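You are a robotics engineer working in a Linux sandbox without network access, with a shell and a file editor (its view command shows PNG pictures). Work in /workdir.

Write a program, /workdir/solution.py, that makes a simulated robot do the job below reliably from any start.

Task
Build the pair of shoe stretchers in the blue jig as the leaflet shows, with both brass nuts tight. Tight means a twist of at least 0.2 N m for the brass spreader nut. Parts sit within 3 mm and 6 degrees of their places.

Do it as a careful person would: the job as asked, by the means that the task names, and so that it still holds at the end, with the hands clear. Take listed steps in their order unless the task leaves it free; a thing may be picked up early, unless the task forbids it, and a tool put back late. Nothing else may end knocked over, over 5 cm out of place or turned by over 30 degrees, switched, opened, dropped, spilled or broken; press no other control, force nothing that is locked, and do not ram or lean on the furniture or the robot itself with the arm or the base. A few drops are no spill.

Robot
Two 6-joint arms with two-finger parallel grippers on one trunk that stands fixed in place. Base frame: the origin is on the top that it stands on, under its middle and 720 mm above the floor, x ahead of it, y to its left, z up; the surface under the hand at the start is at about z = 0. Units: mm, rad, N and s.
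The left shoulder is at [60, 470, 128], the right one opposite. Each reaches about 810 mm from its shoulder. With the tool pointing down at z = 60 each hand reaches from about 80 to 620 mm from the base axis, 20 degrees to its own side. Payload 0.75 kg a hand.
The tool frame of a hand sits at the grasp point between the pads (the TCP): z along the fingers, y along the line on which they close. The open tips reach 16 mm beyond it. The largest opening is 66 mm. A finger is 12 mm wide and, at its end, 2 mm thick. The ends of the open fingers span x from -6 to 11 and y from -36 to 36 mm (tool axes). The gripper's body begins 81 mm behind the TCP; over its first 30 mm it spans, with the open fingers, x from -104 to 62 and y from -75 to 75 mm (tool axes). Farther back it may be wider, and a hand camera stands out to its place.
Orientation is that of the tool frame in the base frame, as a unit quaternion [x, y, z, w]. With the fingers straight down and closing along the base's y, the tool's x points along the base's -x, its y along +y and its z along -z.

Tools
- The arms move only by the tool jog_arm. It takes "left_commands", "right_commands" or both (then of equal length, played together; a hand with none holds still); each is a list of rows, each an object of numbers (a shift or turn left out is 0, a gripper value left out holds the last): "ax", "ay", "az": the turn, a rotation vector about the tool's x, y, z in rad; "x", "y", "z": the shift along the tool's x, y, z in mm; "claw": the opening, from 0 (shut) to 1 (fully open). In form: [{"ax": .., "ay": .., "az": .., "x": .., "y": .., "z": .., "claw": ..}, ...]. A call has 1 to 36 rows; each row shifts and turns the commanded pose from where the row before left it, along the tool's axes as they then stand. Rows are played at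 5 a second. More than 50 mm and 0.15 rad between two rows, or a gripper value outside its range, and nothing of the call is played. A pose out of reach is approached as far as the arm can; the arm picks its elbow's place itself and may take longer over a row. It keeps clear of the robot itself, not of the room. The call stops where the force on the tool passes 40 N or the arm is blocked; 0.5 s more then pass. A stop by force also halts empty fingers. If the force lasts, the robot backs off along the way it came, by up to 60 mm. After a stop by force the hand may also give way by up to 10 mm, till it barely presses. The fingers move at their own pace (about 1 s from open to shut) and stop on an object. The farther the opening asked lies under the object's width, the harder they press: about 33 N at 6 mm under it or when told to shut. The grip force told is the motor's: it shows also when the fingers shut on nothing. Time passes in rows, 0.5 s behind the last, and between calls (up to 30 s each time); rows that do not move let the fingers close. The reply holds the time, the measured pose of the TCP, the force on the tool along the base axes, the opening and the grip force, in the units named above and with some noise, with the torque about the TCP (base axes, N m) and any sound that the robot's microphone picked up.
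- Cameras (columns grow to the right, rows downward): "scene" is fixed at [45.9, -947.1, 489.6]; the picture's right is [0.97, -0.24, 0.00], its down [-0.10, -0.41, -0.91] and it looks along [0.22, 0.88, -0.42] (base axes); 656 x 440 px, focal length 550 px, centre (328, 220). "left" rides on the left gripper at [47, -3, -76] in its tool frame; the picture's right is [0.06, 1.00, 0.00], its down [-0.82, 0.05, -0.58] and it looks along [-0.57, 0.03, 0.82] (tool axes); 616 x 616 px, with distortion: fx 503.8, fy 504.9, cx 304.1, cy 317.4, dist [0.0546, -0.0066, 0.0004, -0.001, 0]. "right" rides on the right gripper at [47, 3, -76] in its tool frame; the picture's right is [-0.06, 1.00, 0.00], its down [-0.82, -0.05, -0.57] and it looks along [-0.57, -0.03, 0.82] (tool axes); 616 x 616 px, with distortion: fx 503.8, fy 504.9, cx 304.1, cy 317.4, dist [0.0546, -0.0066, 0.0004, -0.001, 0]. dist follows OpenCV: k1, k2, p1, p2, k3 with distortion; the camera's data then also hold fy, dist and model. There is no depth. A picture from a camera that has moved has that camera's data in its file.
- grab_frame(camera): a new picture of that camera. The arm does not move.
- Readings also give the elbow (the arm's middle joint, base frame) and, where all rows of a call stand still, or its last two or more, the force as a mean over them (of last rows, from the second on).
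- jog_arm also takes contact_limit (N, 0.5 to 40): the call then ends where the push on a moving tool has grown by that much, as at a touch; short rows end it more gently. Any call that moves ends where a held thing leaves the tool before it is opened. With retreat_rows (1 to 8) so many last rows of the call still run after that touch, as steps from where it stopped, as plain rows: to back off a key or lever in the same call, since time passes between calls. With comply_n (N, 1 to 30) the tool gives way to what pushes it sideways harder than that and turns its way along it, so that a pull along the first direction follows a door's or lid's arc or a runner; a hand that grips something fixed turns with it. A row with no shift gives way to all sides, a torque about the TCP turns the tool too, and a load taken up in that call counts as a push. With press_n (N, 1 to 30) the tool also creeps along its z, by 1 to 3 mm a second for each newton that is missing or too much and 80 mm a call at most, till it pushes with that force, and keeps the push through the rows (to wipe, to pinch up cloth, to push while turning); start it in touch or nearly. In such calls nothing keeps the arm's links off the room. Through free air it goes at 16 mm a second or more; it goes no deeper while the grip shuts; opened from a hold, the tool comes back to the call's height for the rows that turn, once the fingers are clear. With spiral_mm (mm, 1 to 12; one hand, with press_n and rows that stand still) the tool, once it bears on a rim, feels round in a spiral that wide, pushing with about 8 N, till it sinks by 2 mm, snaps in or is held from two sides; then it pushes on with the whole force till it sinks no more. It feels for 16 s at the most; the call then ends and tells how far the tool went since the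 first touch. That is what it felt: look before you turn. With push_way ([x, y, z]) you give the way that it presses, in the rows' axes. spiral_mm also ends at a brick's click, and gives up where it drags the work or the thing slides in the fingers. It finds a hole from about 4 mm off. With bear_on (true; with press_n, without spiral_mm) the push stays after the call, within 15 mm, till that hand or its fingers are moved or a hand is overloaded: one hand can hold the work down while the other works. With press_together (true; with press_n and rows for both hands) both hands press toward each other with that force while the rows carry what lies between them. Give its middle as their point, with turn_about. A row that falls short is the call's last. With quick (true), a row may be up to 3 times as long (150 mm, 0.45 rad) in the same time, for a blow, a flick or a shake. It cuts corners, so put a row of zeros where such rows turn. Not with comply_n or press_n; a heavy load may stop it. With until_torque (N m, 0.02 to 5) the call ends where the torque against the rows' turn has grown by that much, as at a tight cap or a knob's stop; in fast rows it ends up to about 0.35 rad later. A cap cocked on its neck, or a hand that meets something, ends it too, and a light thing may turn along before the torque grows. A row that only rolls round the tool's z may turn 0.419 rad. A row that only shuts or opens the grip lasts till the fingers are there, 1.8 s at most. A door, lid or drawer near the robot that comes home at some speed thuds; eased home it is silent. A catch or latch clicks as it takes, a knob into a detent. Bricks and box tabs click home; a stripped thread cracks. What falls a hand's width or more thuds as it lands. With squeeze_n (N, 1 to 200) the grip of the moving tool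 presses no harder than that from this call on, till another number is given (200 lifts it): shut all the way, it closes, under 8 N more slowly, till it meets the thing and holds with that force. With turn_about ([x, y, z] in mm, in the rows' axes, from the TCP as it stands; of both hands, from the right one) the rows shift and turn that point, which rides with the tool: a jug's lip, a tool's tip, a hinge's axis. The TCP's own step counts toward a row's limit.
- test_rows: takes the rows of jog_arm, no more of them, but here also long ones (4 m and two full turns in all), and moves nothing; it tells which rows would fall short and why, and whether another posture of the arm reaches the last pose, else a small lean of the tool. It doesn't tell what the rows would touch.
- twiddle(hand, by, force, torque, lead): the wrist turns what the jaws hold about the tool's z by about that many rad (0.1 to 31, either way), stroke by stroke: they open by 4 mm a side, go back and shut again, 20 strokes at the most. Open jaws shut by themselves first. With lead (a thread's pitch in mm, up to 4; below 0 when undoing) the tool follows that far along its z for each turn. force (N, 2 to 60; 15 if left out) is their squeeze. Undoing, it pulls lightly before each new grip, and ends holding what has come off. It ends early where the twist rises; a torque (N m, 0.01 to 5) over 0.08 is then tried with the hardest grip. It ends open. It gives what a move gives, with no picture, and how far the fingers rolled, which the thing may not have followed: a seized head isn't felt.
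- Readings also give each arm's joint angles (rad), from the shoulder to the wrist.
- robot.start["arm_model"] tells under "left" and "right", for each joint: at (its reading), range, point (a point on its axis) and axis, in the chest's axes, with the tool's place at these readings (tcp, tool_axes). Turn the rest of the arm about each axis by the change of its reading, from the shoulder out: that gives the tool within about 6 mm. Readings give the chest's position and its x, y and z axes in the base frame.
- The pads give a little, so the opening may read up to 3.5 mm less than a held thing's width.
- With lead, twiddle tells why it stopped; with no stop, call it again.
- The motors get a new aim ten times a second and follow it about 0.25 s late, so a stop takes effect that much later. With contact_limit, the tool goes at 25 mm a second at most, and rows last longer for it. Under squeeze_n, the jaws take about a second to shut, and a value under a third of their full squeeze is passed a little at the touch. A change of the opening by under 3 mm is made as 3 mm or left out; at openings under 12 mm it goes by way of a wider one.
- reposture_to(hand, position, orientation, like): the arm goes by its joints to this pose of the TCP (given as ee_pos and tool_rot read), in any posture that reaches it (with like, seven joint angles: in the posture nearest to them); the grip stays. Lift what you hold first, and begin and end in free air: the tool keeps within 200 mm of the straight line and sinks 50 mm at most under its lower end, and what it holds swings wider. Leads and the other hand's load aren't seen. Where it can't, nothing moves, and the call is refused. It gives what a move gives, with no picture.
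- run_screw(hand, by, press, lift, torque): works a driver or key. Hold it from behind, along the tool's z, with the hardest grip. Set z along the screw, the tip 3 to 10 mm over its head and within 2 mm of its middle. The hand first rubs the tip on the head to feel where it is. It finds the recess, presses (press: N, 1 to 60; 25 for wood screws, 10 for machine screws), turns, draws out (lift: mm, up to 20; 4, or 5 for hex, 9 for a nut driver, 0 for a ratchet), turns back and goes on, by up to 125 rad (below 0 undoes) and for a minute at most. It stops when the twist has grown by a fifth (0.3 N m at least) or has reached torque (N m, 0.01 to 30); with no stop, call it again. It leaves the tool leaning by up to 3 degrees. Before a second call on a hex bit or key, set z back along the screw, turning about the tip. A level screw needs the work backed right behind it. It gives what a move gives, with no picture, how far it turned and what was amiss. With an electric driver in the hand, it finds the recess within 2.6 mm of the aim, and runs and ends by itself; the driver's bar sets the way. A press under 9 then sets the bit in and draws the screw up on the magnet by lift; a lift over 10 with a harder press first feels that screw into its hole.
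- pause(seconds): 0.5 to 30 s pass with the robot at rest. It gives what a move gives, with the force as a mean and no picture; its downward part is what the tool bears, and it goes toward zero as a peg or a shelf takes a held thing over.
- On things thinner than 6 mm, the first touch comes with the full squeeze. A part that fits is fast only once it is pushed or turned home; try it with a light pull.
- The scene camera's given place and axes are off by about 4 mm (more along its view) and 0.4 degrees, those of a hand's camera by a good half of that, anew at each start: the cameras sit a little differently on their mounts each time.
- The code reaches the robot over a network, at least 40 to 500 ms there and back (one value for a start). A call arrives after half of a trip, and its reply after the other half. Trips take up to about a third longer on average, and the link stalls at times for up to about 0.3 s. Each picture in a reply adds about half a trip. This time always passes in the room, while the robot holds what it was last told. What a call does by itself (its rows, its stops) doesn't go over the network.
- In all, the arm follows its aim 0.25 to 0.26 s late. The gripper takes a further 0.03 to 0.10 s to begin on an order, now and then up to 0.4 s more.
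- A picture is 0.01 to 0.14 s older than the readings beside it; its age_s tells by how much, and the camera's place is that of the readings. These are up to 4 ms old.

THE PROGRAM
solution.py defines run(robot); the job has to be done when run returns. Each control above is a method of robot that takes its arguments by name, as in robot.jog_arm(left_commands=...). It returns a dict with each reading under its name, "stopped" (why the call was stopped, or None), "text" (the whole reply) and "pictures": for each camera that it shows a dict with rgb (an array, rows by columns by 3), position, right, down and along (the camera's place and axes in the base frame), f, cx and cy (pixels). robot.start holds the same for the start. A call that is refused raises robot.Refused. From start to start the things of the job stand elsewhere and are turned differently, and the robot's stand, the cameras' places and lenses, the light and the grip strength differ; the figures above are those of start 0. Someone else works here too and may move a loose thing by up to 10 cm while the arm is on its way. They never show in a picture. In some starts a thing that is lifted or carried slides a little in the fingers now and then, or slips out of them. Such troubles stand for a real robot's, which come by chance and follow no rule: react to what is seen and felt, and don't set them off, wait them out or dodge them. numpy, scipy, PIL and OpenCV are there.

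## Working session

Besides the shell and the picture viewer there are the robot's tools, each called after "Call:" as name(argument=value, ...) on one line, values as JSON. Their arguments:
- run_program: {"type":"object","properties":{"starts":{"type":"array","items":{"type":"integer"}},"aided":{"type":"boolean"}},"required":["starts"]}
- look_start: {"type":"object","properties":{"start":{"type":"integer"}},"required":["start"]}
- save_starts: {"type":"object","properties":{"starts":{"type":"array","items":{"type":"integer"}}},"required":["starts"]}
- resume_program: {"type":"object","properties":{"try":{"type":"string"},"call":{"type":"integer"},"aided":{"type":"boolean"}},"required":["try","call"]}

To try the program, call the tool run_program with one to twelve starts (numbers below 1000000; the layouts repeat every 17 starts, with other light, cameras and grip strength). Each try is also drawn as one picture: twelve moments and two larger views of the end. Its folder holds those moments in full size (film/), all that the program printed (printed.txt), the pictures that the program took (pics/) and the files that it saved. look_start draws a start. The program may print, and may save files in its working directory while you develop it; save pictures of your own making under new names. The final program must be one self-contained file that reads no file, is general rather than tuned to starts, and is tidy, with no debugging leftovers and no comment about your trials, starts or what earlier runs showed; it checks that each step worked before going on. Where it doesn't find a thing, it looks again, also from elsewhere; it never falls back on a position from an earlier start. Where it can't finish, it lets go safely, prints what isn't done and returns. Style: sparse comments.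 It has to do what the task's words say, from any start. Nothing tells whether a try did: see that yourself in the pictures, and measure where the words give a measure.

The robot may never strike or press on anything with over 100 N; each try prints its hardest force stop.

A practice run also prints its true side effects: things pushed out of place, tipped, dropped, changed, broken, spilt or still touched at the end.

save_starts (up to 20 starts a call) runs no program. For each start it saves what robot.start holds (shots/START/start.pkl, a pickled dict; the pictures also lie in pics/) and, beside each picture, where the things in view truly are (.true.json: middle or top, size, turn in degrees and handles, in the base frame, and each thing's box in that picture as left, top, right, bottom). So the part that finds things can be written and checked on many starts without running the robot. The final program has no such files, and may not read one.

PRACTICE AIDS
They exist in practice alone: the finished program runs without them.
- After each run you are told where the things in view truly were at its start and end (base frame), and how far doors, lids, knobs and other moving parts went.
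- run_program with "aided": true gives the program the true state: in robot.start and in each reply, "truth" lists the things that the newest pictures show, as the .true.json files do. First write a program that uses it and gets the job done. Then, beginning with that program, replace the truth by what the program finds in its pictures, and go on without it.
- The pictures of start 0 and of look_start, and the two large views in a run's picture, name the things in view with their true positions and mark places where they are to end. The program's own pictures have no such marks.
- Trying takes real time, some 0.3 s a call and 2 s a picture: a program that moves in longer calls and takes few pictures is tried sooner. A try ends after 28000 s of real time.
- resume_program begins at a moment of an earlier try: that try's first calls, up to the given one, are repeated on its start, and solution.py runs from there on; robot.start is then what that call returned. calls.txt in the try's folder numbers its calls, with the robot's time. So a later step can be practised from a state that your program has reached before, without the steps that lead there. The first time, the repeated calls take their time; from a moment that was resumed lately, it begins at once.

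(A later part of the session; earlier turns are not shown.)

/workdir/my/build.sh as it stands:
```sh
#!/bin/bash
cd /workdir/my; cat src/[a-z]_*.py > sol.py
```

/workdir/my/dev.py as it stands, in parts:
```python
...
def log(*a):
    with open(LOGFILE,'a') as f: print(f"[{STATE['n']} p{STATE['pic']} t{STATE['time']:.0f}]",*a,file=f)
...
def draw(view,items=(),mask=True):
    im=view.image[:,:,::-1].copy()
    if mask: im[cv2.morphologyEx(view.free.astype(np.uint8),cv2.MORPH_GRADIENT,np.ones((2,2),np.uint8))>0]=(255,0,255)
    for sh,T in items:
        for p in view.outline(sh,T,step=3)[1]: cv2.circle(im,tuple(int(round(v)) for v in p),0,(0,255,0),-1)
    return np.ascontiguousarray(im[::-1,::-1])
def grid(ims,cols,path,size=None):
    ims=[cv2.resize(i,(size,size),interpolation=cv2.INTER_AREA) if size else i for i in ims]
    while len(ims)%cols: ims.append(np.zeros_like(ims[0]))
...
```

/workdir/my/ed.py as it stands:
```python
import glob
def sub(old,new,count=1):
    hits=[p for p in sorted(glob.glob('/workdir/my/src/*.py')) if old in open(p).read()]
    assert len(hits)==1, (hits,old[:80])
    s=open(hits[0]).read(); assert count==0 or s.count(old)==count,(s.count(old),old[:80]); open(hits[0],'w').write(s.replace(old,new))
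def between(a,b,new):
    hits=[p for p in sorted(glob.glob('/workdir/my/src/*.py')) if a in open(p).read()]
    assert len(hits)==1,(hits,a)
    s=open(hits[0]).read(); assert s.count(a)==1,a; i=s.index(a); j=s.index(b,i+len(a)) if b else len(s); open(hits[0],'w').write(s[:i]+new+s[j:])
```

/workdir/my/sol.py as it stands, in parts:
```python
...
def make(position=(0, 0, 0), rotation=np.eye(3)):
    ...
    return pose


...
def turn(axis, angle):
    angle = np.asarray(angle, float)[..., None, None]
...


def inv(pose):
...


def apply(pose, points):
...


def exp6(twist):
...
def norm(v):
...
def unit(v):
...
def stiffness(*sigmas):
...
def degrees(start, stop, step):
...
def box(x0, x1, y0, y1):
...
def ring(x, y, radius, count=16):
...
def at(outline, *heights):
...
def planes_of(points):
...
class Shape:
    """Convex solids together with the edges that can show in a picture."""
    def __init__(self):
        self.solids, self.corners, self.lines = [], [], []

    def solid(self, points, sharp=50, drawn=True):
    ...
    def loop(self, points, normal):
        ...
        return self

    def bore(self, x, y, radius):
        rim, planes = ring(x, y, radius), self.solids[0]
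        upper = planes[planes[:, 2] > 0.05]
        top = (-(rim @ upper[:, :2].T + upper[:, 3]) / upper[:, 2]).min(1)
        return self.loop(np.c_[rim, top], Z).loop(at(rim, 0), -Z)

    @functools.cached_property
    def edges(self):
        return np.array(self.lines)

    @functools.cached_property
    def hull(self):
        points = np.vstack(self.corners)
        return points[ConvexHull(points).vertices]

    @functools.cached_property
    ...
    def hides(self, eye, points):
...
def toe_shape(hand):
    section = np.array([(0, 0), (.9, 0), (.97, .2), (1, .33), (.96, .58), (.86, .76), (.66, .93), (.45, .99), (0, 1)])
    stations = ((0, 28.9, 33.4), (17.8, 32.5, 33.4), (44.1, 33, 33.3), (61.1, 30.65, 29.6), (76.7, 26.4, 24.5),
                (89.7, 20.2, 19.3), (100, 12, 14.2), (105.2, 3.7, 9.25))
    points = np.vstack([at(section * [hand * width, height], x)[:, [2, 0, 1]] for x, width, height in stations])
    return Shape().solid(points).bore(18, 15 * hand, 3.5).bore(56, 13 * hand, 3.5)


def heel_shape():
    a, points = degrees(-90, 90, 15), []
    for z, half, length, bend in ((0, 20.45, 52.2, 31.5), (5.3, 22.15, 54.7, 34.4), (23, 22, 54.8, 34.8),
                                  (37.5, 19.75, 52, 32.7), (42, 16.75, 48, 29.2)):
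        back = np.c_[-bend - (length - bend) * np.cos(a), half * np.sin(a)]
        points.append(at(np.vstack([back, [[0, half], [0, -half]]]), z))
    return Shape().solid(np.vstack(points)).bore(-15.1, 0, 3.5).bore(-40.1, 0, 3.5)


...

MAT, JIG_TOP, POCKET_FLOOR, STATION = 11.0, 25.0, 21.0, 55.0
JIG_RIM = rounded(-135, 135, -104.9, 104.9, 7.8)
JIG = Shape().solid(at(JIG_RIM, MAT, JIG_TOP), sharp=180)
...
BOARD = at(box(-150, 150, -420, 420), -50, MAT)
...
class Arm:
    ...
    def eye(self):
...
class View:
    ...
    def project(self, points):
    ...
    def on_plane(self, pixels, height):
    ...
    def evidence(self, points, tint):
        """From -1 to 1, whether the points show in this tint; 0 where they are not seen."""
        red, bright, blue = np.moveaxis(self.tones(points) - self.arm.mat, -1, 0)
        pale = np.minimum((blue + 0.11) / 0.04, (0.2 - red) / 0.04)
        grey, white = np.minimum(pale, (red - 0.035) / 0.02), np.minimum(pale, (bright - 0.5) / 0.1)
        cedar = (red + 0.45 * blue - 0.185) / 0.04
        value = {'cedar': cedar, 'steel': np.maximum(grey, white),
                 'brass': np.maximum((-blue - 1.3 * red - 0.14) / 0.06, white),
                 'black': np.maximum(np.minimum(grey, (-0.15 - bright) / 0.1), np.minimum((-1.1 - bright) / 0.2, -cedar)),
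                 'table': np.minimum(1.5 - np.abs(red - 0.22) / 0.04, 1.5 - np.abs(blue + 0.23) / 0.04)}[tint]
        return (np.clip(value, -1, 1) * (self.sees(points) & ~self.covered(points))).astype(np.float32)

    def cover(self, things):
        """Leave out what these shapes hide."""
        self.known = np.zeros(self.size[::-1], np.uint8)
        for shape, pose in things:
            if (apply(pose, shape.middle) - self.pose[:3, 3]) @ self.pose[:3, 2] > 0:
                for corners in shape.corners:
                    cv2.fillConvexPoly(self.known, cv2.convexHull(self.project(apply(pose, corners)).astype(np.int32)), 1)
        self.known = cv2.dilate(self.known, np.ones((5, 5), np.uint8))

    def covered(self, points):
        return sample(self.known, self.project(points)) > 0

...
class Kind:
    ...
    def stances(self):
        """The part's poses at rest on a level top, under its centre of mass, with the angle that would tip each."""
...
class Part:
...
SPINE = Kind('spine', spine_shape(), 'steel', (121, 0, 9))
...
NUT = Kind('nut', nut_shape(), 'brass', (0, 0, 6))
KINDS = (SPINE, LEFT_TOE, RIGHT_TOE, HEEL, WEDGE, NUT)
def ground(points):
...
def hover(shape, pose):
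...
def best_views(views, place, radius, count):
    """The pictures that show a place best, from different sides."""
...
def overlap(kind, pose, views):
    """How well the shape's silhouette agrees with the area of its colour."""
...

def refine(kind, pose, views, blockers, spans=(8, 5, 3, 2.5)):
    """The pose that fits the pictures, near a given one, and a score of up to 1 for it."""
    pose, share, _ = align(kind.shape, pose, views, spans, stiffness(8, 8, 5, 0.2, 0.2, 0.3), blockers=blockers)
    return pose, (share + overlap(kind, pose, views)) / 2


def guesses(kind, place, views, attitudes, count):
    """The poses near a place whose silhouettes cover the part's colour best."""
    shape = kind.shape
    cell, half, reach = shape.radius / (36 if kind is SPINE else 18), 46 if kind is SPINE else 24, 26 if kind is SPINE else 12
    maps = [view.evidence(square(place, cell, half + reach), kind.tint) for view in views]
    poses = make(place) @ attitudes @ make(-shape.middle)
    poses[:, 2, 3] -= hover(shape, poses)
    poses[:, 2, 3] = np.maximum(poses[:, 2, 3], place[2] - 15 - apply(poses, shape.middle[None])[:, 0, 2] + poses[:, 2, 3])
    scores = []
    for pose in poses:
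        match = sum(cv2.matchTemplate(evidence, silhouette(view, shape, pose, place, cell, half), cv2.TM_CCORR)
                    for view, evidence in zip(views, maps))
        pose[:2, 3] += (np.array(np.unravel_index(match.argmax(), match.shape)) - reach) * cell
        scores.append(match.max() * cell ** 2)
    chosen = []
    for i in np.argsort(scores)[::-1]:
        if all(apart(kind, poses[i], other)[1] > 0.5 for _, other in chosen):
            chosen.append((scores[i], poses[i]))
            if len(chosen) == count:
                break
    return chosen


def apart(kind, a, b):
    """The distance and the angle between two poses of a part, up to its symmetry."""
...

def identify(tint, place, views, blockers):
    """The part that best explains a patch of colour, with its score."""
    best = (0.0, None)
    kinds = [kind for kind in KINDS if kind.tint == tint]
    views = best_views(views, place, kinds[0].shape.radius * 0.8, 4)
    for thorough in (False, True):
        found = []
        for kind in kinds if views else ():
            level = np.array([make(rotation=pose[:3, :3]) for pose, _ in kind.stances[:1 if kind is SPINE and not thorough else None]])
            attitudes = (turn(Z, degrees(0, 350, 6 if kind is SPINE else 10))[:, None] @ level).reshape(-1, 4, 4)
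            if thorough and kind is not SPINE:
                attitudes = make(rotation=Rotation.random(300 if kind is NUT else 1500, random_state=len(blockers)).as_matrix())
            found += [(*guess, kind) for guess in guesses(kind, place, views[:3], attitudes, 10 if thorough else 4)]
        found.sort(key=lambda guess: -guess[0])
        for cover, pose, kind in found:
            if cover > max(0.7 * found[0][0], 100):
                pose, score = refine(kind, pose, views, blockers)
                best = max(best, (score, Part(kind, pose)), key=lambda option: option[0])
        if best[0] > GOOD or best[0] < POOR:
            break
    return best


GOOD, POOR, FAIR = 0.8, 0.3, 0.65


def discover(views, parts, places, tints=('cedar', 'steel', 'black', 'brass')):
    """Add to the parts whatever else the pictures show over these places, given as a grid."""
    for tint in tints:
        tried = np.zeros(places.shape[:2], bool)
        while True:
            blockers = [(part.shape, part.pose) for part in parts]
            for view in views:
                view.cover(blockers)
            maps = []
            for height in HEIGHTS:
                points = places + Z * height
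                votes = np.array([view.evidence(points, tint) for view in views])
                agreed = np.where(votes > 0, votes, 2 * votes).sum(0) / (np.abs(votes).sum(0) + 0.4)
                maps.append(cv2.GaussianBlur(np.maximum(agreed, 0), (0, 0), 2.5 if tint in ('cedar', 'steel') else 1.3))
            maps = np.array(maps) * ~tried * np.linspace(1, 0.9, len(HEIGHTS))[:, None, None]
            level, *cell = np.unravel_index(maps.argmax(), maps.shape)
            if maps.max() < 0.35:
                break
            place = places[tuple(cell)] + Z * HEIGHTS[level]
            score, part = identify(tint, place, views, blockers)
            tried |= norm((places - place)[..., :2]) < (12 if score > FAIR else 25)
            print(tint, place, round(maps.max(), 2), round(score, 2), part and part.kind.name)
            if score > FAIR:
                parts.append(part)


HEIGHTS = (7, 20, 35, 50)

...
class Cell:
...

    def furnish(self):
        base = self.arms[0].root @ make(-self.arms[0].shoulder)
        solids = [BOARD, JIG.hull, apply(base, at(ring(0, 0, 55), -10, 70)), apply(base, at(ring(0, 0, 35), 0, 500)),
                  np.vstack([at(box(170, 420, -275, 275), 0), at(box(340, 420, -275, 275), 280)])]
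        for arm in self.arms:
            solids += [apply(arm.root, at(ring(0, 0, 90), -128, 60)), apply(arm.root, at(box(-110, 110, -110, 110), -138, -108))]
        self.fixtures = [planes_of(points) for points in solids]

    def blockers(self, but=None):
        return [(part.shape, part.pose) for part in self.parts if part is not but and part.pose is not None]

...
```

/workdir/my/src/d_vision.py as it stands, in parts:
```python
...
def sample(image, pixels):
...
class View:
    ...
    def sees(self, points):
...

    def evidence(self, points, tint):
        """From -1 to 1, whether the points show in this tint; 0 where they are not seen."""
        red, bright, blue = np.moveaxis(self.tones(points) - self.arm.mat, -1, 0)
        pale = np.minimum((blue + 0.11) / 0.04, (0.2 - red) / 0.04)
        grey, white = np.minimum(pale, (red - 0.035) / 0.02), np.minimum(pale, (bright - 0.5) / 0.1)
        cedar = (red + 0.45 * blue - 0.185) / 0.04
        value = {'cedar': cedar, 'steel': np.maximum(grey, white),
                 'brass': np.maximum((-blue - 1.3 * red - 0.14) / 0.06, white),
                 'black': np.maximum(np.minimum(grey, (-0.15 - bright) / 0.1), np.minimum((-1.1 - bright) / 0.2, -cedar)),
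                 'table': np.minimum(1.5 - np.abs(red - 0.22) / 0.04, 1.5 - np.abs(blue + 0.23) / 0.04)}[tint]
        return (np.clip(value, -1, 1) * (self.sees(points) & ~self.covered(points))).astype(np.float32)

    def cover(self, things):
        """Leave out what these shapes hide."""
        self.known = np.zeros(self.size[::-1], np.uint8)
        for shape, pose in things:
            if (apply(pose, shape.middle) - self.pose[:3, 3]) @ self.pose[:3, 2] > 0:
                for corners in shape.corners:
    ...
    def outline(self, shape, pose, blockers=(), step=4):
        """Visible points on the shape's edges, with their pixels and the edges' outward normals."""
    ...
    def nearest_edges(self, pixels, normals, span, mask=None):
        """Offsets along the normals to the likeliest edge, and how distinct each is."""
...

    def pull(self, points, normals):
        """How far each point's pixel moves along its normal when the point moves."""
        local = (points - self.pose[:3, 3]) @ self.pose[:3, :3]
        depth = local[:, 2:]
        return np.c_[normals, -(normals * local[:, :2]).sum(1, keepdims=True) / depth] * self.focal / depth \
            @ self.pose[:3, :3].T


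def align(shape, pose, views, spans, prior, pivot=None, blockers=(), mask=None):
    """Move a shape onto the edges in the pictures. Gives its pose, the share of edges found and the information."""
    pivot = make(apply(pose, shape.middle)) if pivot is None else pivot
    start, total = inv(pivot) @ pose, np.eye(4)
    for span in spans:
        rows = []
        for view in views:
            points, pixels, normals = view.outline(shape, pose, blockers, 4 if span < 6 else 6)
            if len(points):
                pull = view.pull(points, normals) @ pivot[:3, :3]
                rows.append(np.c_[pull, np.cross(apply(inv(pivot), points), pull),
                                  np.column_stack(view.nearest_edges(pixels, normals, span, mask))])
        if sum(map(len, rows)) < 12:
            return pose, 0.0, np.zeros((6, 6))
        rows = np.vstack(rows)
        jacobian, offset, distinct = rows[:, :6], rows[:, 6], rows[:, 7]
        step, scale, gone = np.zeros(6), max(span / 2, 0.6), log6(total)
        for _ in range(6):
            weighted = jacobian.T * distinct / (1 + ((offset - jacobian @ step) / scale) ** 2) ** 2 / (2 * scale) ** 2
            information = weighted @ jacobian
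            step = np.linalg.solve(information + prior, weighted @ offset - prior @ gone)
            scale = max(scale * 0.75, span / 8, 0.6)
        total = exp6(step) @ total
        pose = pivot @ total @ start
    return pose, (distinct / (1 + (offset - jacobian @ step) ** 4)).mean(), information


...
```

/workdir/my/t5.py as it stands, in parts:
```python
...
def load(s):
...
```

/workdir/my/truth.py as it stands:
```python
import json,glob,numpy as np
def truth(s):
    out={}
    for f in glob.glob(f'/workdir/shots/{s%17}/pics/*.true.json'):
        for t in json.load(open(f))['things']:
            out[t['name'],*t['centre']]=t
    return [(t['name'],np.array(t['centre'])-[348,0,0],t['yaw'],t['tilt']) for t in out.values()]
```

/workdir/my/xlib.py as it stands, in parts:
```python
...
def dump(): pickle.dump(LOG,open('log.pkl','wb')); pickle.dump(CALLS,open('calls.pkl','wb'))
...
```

View /workdir/my/o.png

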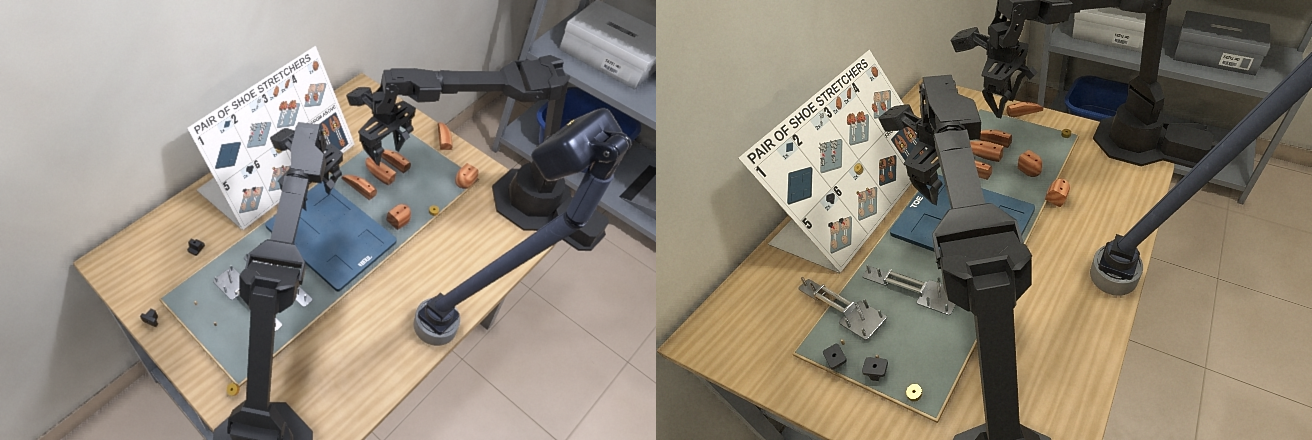

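```bash
cd /workdir/my && python - <<'EOF'
from ed import *
between("    def cover(self, things):","    def covered(",'''    def cover(self, things, furniture):
        """Leave out what these shapes hide, and what lies beyond the table."""
        pixels = np.stack(np.meshgrid(*[np.arange(3.5, n, 8) for n in self.size]), -1)
        points = self.on_plane(pixels.reshape(-1, 2), 1)
        off = furniture.hides(self.pose[:3, 3], points) | (np.abs(points[:, 1]) > TABLE_EDGE) | (np.abs(points[:, 0]) > 370)
        self.known = cv2.resize(off.reshape(pixels.shape[:2]).astype(np.uint8), self.size)
        for shape, pose in things:
            if (apply(pose, shape.middle) - self.pose[:3, 3]) @ self.pose[:3, 2] > 0:
                for corners in shape.corners:
                    cv2.fillConvexPoly(self.known, cv2.convexHull(self.project(apply(pose, corners)).astype(np.int32)), 1)
        self.known = cv2.dilate(self.known, np.ones((5, 5), np.uint8))

''')
sub("MAT, JIG_TOP, POCKET_FLOOR, STATION = 11.0, 25.0, 21.0, 55.0","MAT, JIG_TOP, POCKET_FLOOR, STATION, TABLE_EDGE = 11.0, 25.0, 21.0, 55.0, 525.0")
sub("grey, white = np.minimum(pale, (red - 0.035) / 0.02), np.minimum(pale, (bright - 0.5) / 0.1)",
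    "grey = np.minimum(pale, (red - 0.035) / 0.02)\n        white = np.minimum(pale, (bright - min(0.5, np.log(235) - self.arm.mat[1])) / 0.05)")
between("    def furnish(self):","    def blockers(",'''    def furnish(self, low=-280, high=280):
        """Set up the things that stand fast, with the leaflet between these y."""
        base = self.arms[0].root @ make(-self.arms[0].shoulder)
        solids = [apply(base, at(ring(0, 0, 55), -10, 70)), apply(base, at(ring(0, 0, 35), 0, 500)),
                  np.vstack([at(box(166, 420, low, high), 0), at(box(350, 420, low, high), 280)])]
        for arm in self.arms:
            solids += [apply(arm.root, at(ring(0, 0, 90), -128, 60)), apply(arm.root, at(ring(0, 0, 116), -138, -106))]
        self.furniture = Shape()
        for points in solids:
            self.furniture.solid(points, drawn=False)
        self.fixtures = [planes_of(BOARD), planes_of(JIG.hull), *self.furniture.solids]

    def find_leaflet(self, views):
        """Narrow the leaflet's place down to where no bare table shows."""
        y = np.arange(-300, 301, 5.0)
        points = np.stack(np.meshgrid((210, 220, 230, 240), y, 0.0), -1)[:, :, 0]
        for view in views:
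            view.cover((), Shape())
        bare = (np.array([view.evidence(points, 'table') for view in views]) > 0.5).any(0).all(1)
        middles = y[np.abs(y) <= 75]
        clash = (np.abs(y - middles[:, None]) < 205) @ bare.astype(int)
        middles = middles[clash <= clash.min() + 1]
        self.furnish(middles.min() - 215, middles.max() + 215)
        return middles

''')
between("def discover(","HEIGHTS =",'''def discover(views, parts, furniture, places):
    """Add to the parts whatever else the pictures show over these places, given as a grid."""
    for tint in ('cedar', 'steel', 'black', 'brass'):
        tried, misses, changed = np.zeros(places.shape[:2], bool), 0, True
        while misses < 3:
            blockers = [(part.shape, part.pose) for part in parts]
            if changed:
                for view in views:
                    view.cover(blockers, furniture)
                maps = np.array([agreement(views, places + Z * height, tint) - height / 500 for height in HEIGHTS])
            level, *cell = np.unravel_index((maps * ~tried).argmax(), maps.shape)
            if (maps * ~tried).max() < 0.3:
                break
            place = places[tuple(cell)] + Z * HEIGHTS[level]
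            score, part = identify(tint, place, views, blockers)
            changed = score > FAIR
            tried |= norm((places - place)[..., :2]) < (12 if changed else 30)
            LOG(tint, place, round(maps[level, cell[0], cell[1]], 2), round(score, 2), part and part.kind.name)
            if changed:
                parts.append(part)
            else:
                misses += 1


def agreement(views, points, tint):
    """How far all pictures agree that there is something of this tint at each point."""
    votes = np.array([view.evidence(points, tint) for view in views])
    agreed = np.where(votes > 0, votes, 2 * votes).sum(0) / (np.abs(votes).sum(0) + 0.4)
    return cv2.GaussianBlur(np.maximum(agreed, 0), (0, 0), {'brass': 1.3, 'black': 1.7}.get(tint, 2.5))


def LOG(*a):
    pass


''')
EOF
./build.sh; cat > t6.py <<'EOF'
import sys,pickle
from t5 import *
from truth import truth
import sol
for s in map(int,sys.argv[1:]):
    cell,views=load(s); cell.furnish()
    for a in cell.arms: a.mat=a.mat.astype(np.float32)
    m=cell.find_leaflet(views); print('==',s,'leaflet',m.min(),m.max(),[t[1][1] for t in truth(s) if t[0]=='leaflet'])
    g=np.moveaxis(np.mgrid[-300:261:4.,-520:521:4.],0,-1); places=np.dstack([g,ground(g)])
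    t=time.process_time(); parts=[]; L=[]
    sol.LOG=lambda *a:L.append(a)
    discover(views,parts,cell.furniture,places)
    print('time',round(time.process_time()-t),len(parts),' '.join(f"{a[0][0]}{a[2]:.2f}/{a[3]:.2f}" for a in L))
    for name,c,yaw,tilt in truth(s):
        if name in('leaflet','stretcher jig','stretcher board'): continue
        p=min(parts,key=lambda p:norm(p.place-c)); ti=round(np.degrees(np.arccos(p.pose[2,2])))
        if p.kind is NUT: ti=min(ti,180-ti)
        if norm(p.place-c-[0,0,1])>2 or abs(ti-tilt)>3: print('  ',name,c,tilt,'|',p.kind.name,p.place-c,ti,round(hover(p.shape,p.pose),1))
    pickle.dump([(p.kind.name,p.pose) for p in parts],open(f'parts{s}.pkl','wb'))
EOF
(python t6.py 5 0 6 7 > o1.txt 2>&1 &  python t6.py 9 10 13 15 > o2.txt 2>&1; wait); cat o1.txt o2.txt | cut -c1-330
```

```text
== 5 leaflet -75.0 75.0 [np.float64(-59.0)]
time 26 11 c0.86/0.91 c0.84/0.90 c0.80/0.84 c0.79/0.93 c0.79/0.91 c0.77/0.87 s0.92/0.84 s0.89/0.81 s0.42/0.47 s0.42/0.49 s0.41/0.00 b0.65/0.84 b0.43/0.58 b0.85/0.95 b0.71/0.89
   spreader wedge [209. 267.  14.] 180 | wedge [-91.84 193.81   1.91] 90 0.9
== 0 leaflet -30.0 35.0 [np.float64(-12.0)]
time 27 12 c0.87/0.93 c0.85/0.96 c0.83/0.94 c0.80/0.96 c0.80/0.92 c0.78/0.94 s0.90/0.81 s0.88/0.61 s0.70/0.58 s0.69/0.75 s0.57/0.26 b0.77/0.86 b0.77/0.88 b0.83/0.95 b0.58/0.85
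== 6 leaflet 10.0 75.0 [np.float64(40.0)]
time 33 12 c0.87/0.94 c0.86/0.95 c0.83/0.97 c0.81/0.91 c0.79/0.92 c0.78/0.73 s0.90/0.83 s0.88/0.78 s0.61/0.00 s0.61/0.00 s0.49/0.46 b0.84/0.84 b0.83/0.86 b0.86/0.94 b0.86/0.95
   cedar toe half [  59. -166.   27.] 0 | right toe half [-1.04 -4.39 -0.98] 22 -5.1
== 7 leaflet -55.0 5.0 [np.float64(-23.0)]
time 32 12 c0.87/0.97 c0.81/0.92 c0.79/0.94 c0.79/0.96 c0.75/0.95 c0.75/0.91 s0.88/0.80 s0.86/0.81 s0.51/0.45 s0.49/0.45 s0.48/0.46 b0.68/0.84 b0.66/0.81 b0.31/0.48 b0.75/0.91 b0.61/0.55 b0.51/0.84 b0.50/0.55 b0.34/0.46
== 9 leaflet -75.0 45.0 [np.float64(-54.0)]
time 41 12 c0.90/0.93 c0.90/0.67 c0.85/0.89 c0.83/0.95 c0.83/0.94 c0.80/0.95 s0.88/0.82 s0.88/0.83 s0.67/0.00 s0.58/0.00 s0.47/0.47 b0.86/0.87 b0.86/0.85 b0.84/0.91 b0.83/0.92
   cedar heel block [-170. -219.   27.] 16 | heel block [2.02 0.25 4.71] 4 0.9
== 10 leaflet -40.0 20.0 [np.float64(-10.0)]
time 24 11 c0.90/0.93 c0.82/0.91 c0.80/0.97 c0.79/0.97 c0.79/0.95 c0.79/0.95 s0.92/0.71 s0.91/0.84 s0.65/0.00 s0.59/0.29 s0.48/0.47 b0.87/0.87 b0.83/0.86 b0.82/0.91
   stretcher spine [ 54. 275.  39.] 0 | spine [0.13 0.98 0.18] 4 -2.1
   brass spreader nut [-194. -331.    6.] 0 | heel block [ 98.11 -20.25  26.64] 0 0.6
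== 13 leaflet -35.0 50.0 [np.float64(20.0)]
time 43 12 c0.89/0.95 c0.87/0.85 c0.85/0.93 c0.85/0.96 c0.84/0.93 c0.80/0.75 s0.91/0.84 s0.89/0.68 s0.64/0.00 s0.62/0.00 s0.46/0.43 b0.85/0.86 b0.84/0.87 b0.42/0.53 b0.42/0.45 b0.40/0.52 b0.85/0.91 b0.78/0.90
   cedar toe half [  30. -472.   17.] 0 | left toe half [-2.64 -1.06  6.15] 4 2.3
== 15 leaflet -55.0 65.0 [np.float64(29.0)]
time 37 12 c0.90/0.92 c0.89/0.93 c0.85/0.95 c0.85/0.78 c0.82/0.88 c0.80/0.92 s0.90/0.81 s0.90/0.85 s0.54/0.00 s0.52/0.29 s0.49/0.41 b0.81/0.85 b0.77/0.87 b0.44/0.56 b0.30/0.50 b0.87/0.90 b0.86/0.94
   cedar toe half [  33. -468.   19.] 15 | right toe half [-1.62  1.22  4.84] 95 -0.2
   brass spreader nut [-131. -315.   17.] 0 | nut [-0.05 -0.09  1.09] 4 0.4
```

```bash
cd /workdir/my && cat > t7.py <<'EOF'
import sys,pickle
from t5 import *
K={k.name:k for k in KINDS}
ims=[]
for s,c in ((6,(59,-166,27)),(9,(-170,-219,27)),(13,(30,-472,17)),(15,(33,-468,19)),(10,(-194,-331,6)),(5,(209,267,14))):
    cell,views=load(s); cell.furnish(); c=np.array(c,float)
    parts=[Part(K[n],p) for n,p in pickle.load(open(f'parts{s}.pkl','rb'))]
    for v in views: v.cover((),Shape())
    V=best_views(views,c,35,4)
    for v in V:
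        v.cover((),cell.furniture)
        im=draw(v,[(p.shape,p.pose) for p in parts]); u=np.array(v.size)-1-v.project(c)
        im[cv2.morphologyEx(v.known,cv2.MORPH_GRADIENT,np.ones((2,2),np.uint8))[::-1,::-1]>0]=(255,255,0)
        ims.append(cv2.getRectSubPix(im,(210,210),tuple(u)))
    ims+=[np.zeros((210,210,3),np.uint8)]*(4-len(V))
grid(ims,8,'o.png')
EOF
python t7.py
```

```text
(no output)
```

View /workdir/my/o.png

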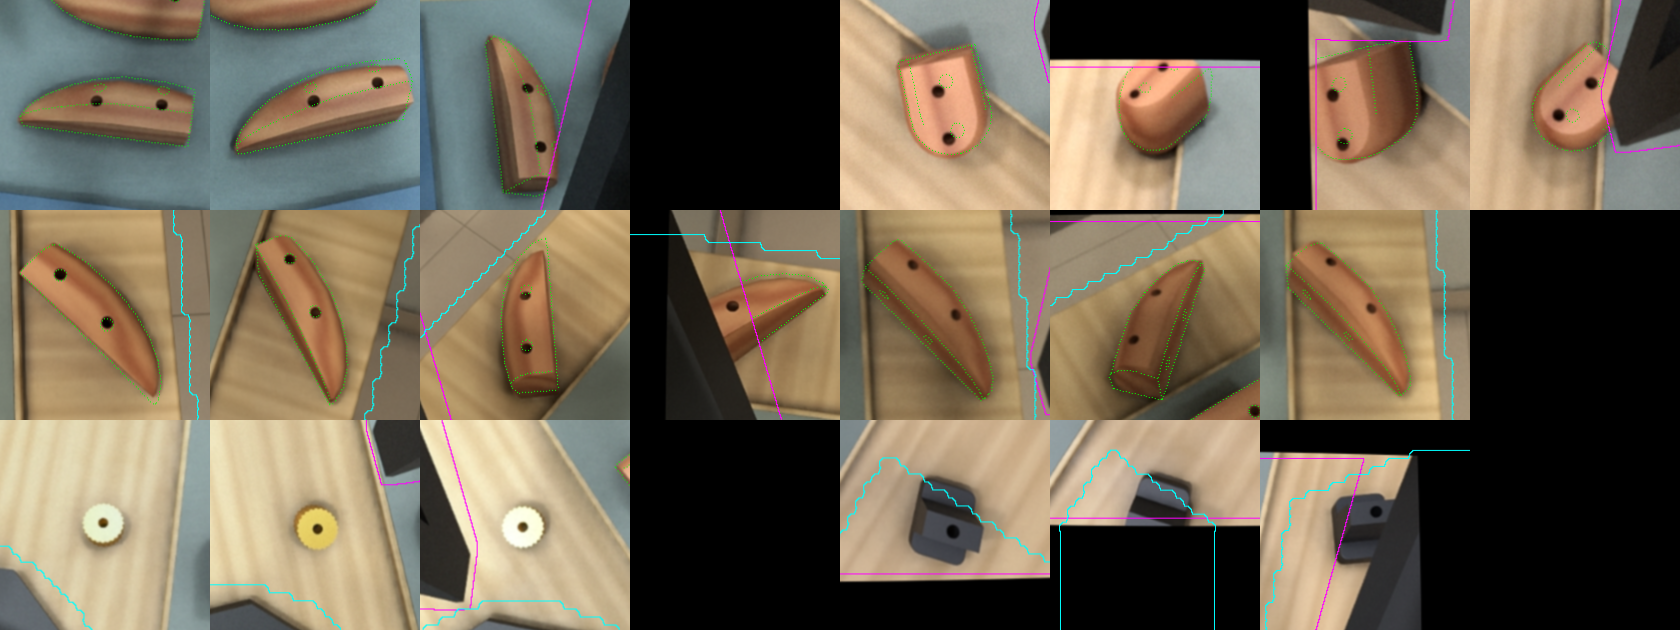

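```bash
cd /workdir/my && python - <<'EOF'
from ed import *
sub("        self.solids, self.corners, self.lines = [], [], []","        self.solids, self.corners, self.lines, self.holes = [], [], [], []")
between("    def bore(self","    @functools.cached_property\n    def edges",'''    def bore(self, x, y, radius, dark=False):
        rim, planes = ring(x, y, radius), self.solids[0]
        upper = planes[planes[:, 2] > 0.05]
        top = (-(rim @ upper[:, :2].T + upper[:, 3]) / upper[:, 2]).min(1)
        if dark:
            self.holes += [(np.array([x, y, top.mean()]), Z, radius), (np.array([x, y, 0]), -Z, radius)]
        return self.loop(np.c_[rim, top], Z).loop(at(rim, 0), -Z)

''')
sub("bore(18, 15 * hand, 3.5).bore(56, 13 * hand, 3.5)","bore(18, 15 * hand, 3.5, True).bore(56, 13 * hand, 3.5, True)")
sub("bore(-15.1, 0, 3.5).bore(-40.1, 0, 3.5)","bore(-15.1, 0, 3.5, True).bore(-40.1, 0, 3.5, True)")
between("    def evidence(self","    def cover(",'''    def evidence(self, points, tint):
        """From -1 to 1, whether the points show in this tint; 0 where they are unseen or lost in glare."""
        tones = self.tones(points)
        red, bright, blue = np.moveaxis(tones - self.arm.mat, -1, 0)
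        glare = np.clip((tones[..., 1] + np.maximum(tones[..., 0], 0) - np.log(236)) / 0.04, 0, 1)
        pale = np.minimum((blue + 0.11) / 0.04, (0.2 - red) / 0.04)
        grey = np.minimum(pale, (red - 0.035) / 0.02)
        white = np.minimum(pale, (bright - min(0.5, np.log(235) - self.arm.mat[1])) / 0.05)
        cedar = (red + 0.45 * blue - 0.185) / 0.04
        value = {'cedar': cedar, 'steel': np.maximum(grey, white),
                 'brass': np.maximum((-blue - 1.3 * red - 0.14) / 0.06, white),
                 'black': np.maximum(np.minimum(grey, (-0.15 - bright) / 0.1), np.minimum((-1.1 - bright) / 0.2, -cedar)),
                 'table': np.minimum(np.minimum(red - 0.12, -0.1 - blue) / 0.02, -cedar)}[tint]
        lowest = -1 if tint == 'black' else glare - 1
        return (np.clip(value, lowest, 1) * (self.sees(points) & ~self.covered(points))).astype(np.float32)

''')
sub('''    def pull(self, points, normals):''','''    def nearest_holes(self, shape, pose, span):
        """The shape's open holes, the pixel offsets to the likeliest dark spot near each, and how distinct that is."""
        for middle, normal, radius in shape.holes:
            point = apply(pose, middle)
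            toward = self.pose[:3, 3] - point
            if unit(toward) @ pose[:3, :3] @ normal > 0.5 and self.sees(point + at(ring(0, 0, radius, 4), 0)).all():
                cell = radius * self.focal / norm(toward) / 4
                half = int(min(span / cell, 16))
                offsets = np.moveaxis(np.mgrid[-half - 12:half + 13, -half - 12:half + 13], 0, -1) * cell
                light = np.log(sample(self.image, self.project(point) + offsets)[..., 0] + np.float32(8))
                darkness = (cv2.GaussianBlur(light, (0, 0), 5) - cv2.GaussianBlur(light, (0, 0), 2.2))[12:-12, 12:-12]
                offsets = offsets[12:-12, 12:-12]
                best = np.unravel_index((darkness * np.exp(-0.7 * (norm(offsets) / span) ** 2)).argmax(), darkness.shape)
                yield point, offsets[best], np.clip(darkness[best] / 0.15 - 1, 0, 1)

    def pull(self, points, normals):''')
between("        rows = []\n        for view in views:","        step, scale, gone",'''        rows = []
        for view in views:
            points, pixels, normals = view.outline(shape, pose, blockers, 4 if span < 6 else 6)
            if len(points):
                found = np.c_[points, normals, np.column_stack(view.nearest_edges(pixels, normals, span, mask)), np.ones(len(points))]
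                for point, offset, distinct in view.nearest_holes(shape, pose, 3 * span) if span > 4 else ():
                    found = np.vstack([found] + [[*point, *way, offset @ way, 150 * distinct, 4] for way in np.eye(2)])
                pull = view.pull(found[:, :3], found[:, 3:5]) @ pivot[:3, :3]
                rows.append(np.c_[pull, np.cross(apply(inv(pivot), found[:, :3]), pull), found[:, 5:]])
        if sum(map(len, rows)) < 12:
            return pose, 0.0, np.zeros((6, 6))
        rows = np.vstack(rows)
        jacobian, offset, distinct = rows[:, :6] / rows[:, 8:], rows[:, 6] / rows[:, 8], rows[:, 7]
''')
between("def refine(","def guesses(",'''def refine(kind, pose, views, blockers, spans=(8, 8, 5, 5, 3, 2.5)):
    """The pose that fits the pictures, near a given one, and a score of up to 1 for it."""
    if kind is SPINE:
        pose = align(kind.shape, pose, views, spans[:-2], stiffness(8, 8, .02, .001, .001, .3), blockers=blockers)[0]
        spans = spans[-3:]
    pose, share, _ = align(kind.shape, pose, views, spans, stiffness(8, 8, 5, 0.2, 0.2, 0.3), blockers=blockers)
    return pose, (share + overlap(kind, pose, views)) / 2


''')
between("def identify(","GOOD, POOR",'''def identify(tint, place, views, blockers):
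    """The part that best explains a patch of colour, with its score."""
    kinds = [kind for kind in KINDS if kind.tint == tint]
    views = best_views(views, place, kinds[0].shape.radius * 0.8, 4)
    random, best, found = np.random.default_rng(len(blockers)), (0.0, None), []
    for stage in range(3 if views else 0):
        earlier, found = found, []
        for kind in kinds:
            if stage == 1:
                near = [pose for _, pose, other in earlier[:4] if other is kind]
                attitudes = [exp6(np.c_[np.zeros((100, 3)), random.normal(0, 0.03 if kind is SPINE else 0.22, (100, 3))]) @ pose
                             for pose in near]
            elif stage == 2 and kind is not SPINE:
                attitudes = [make(rotation=Rotation.random(1000, random).as_matrix())]
            else:
                attitudes = [turn(Z, degrees(0, 355, 5 if kind is SPINE else 10)) @ pose
                             for pose, _ in (kind.stances[:1] if kind is SPINE and stage == 0 else kind.stances[:6])]
            if attitudes:
                attitudes = make(rotation=np.concatenate(attitudes)[:, :3, :3])
                found += [(*guess, kind) for guess in guesses(kind, place, views[:3], attitudes, 4)]
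        found.sort(key=lambda guess: -guess[0])
        for cover, pose, kind in found:
            if cover > max(0.8 * found[0][0], 100):
                pose, score = refine(kind, pose, views, blockers)
                score -= 0.02 * max(-hover(kind.shape, pose) - 1, 0)
                best = max(best, (score, Part(kind, pose)), key=lambda option: option[0])
        if best[0] > GOOD[tint] or best[0] < POOR:
            break
    return best


''')
sub("GOOD, POOR, FAIR = 0.8, 0.3, 0.65","GOOD, POOR, FAIR = {'cedar': 0.87, 'steel': 0.78, 'black': 0.8, 'brass': 0.83}, 0.5, 0.68")
sub("apart(kind, poses[i], other)[1] > 0.5 for","apart(kind, poses[i], other)[1] > 8 / shape.radius + 0.1 for")
sub("(np.array([view.evidence(points, 'table') for view in views]) > 0.5).any(0).all(1)","(np.array([view.evidence(points, 'table') for view in views]) > 0).all(2).any(0)")
sub("np.meshgrid((210, 220, 230, 240), y, 0.0)","np.meshgrid((200, 210, 220, 230), y, 0.0)")
EOF
./build.sh; sed -i 's/    cell,views=load(s); cell.furnish()/    cell,views=load(s); cell.furnish()/' t6.py; (python t6.py 5 0 6 7 > o1.txt 2>&1 &  python t6.py 9 10 13 15 > o2.txt 2>&1; wait); cat o1.txt o2.txt | cut -c1-330
```

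```text
== 5 leaflet -70.0 75.0 [np.float64(-59.0)]
time 29 11 c0.86/0.91 c0.85/0.90 c0.81/0.91 c0.80/0.84 c0.80/0.93 c0.80/0.88 s0.92/0.84 s0.89/0.81 s0.42/0.45 s0.41/0.31 s0.41/0.00 b0.65/0.84 b0.43/0.46 b0.85/0.94 b0.76/0.90
   spreader wedge [209. 267.  14.] 180 | wedge [-91.84 193.8    1.95] 90 0.9
== 0 leaflet -25.0 35.0 [np.float64(-12.0)]
time 25 12 c0.87/0.93 c0.86/0.94 c0.85/0.96 c0.83/0.94 c0.80/0.96 c0.78/0.94 s0.90/0.81 s0.88/0.81 s0.57/0.37 s0.48/0.00 s0.43/0.46 b0.77/0.86 b0.77/0.88 b0.84/0.89 b0.83/0.95
== 6 leaflet 30.0 55.0 [np.float64(40.0)]
time 28 12 c0.87/0.94 c0.86/0.95 c0.83/0.97 c0.81/0.91 c0.79/0.92 c0.78/0.96 s0.90/0.83 s0.88/0.78 s0.61/0.00 s0.61/0.00 s0.49/0.41 b0.84/0.84 b0.83/0.86 b0.86/0.94 b0.86/0.95
== 7 leaflet -35.0 -10.0 [np.float64(-23.0)]
time 32 12 c0.88/0.94 c0.87/0.97 c0.83/0.97 c0.81/0.92 c0.79/0.94 c0.79/0.96 s0.88/0.80 s0.86/0.81 s0.60/0.47 s0.56/0.54 s0.53/0.53 b0.68/0.83 b0.66/0.82 b0.31/0.37 b0.76/0.92 b0.74/0.54 b0.66/0.52 b0.65/0.88 b0.64/0.00
== 9 leaflet -65.0 -45.0 [np.float64(-54.0)]
time 27 12 c0.90/0.93 c0.90/0.93 c0.85/0.89 c0.83/0.95 c0.83/0.94 c0.80/0.95 s0.88/0.82 s0.88/0.83 s0.67/0.00 s0.58/0.00 s0.47/0.40 b0.86/0.87 b0.86/0.85 b0.84/0.91 b0.83/0.92
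== 10 leaflet -25.0 0.0 [np.float64(-10.0)]
time 28 12 c0.90/0.92 c0.84/0.91 c0.80/0.97 c0.79/0.97 c0.79/0.95 c0.79/0.95 s0.92/0.84 s0.91/0.83 s0.65/0.00 s0.59/0.29 s0.48/0.43 b0.87/0.87 b0.83/0.86 b0.82/0.91 b0.58/0.81
== 13 leaflet 5.0 30.0 [np.float64(20.0)]
time 28 12 c0.89/0.95 c0.87/0.94 c0.85/0.93 c0.85/0.96 c0.84/0.93 c0.80/0.92 s0.91/0.84 s0.89/0.73 s0.64/0.00 s0.62/0.00 s0.46/0.37 b0.85/0.86 b0.84/0.88 b0.42/0.45 b0.42/0.42 b0.40/0.44 b0.85/0.90 b0.78/0.90
== 15 leaflet -10.0 35.0 [np.float64(29.0)]
time 27 12 c0.90/0.92 c0.89/0.93 c0.85/0.95 c0.85/0.91 c0.82/0.88 c0.80/0.92 s0.90/0.81 s0.90/0.85 s0.54/0.00 s0.52/0.28 s0.49/0.35 b0.81/0.85 b0.77/0.87 b0.44/0.52 b0.30/0.43 b0.87/0.90 b0.86/0.95
   brass spreader nut [-131. -315.   17.] 0 | nut [-0.03 -0.03  1.05] 4 0.2
```

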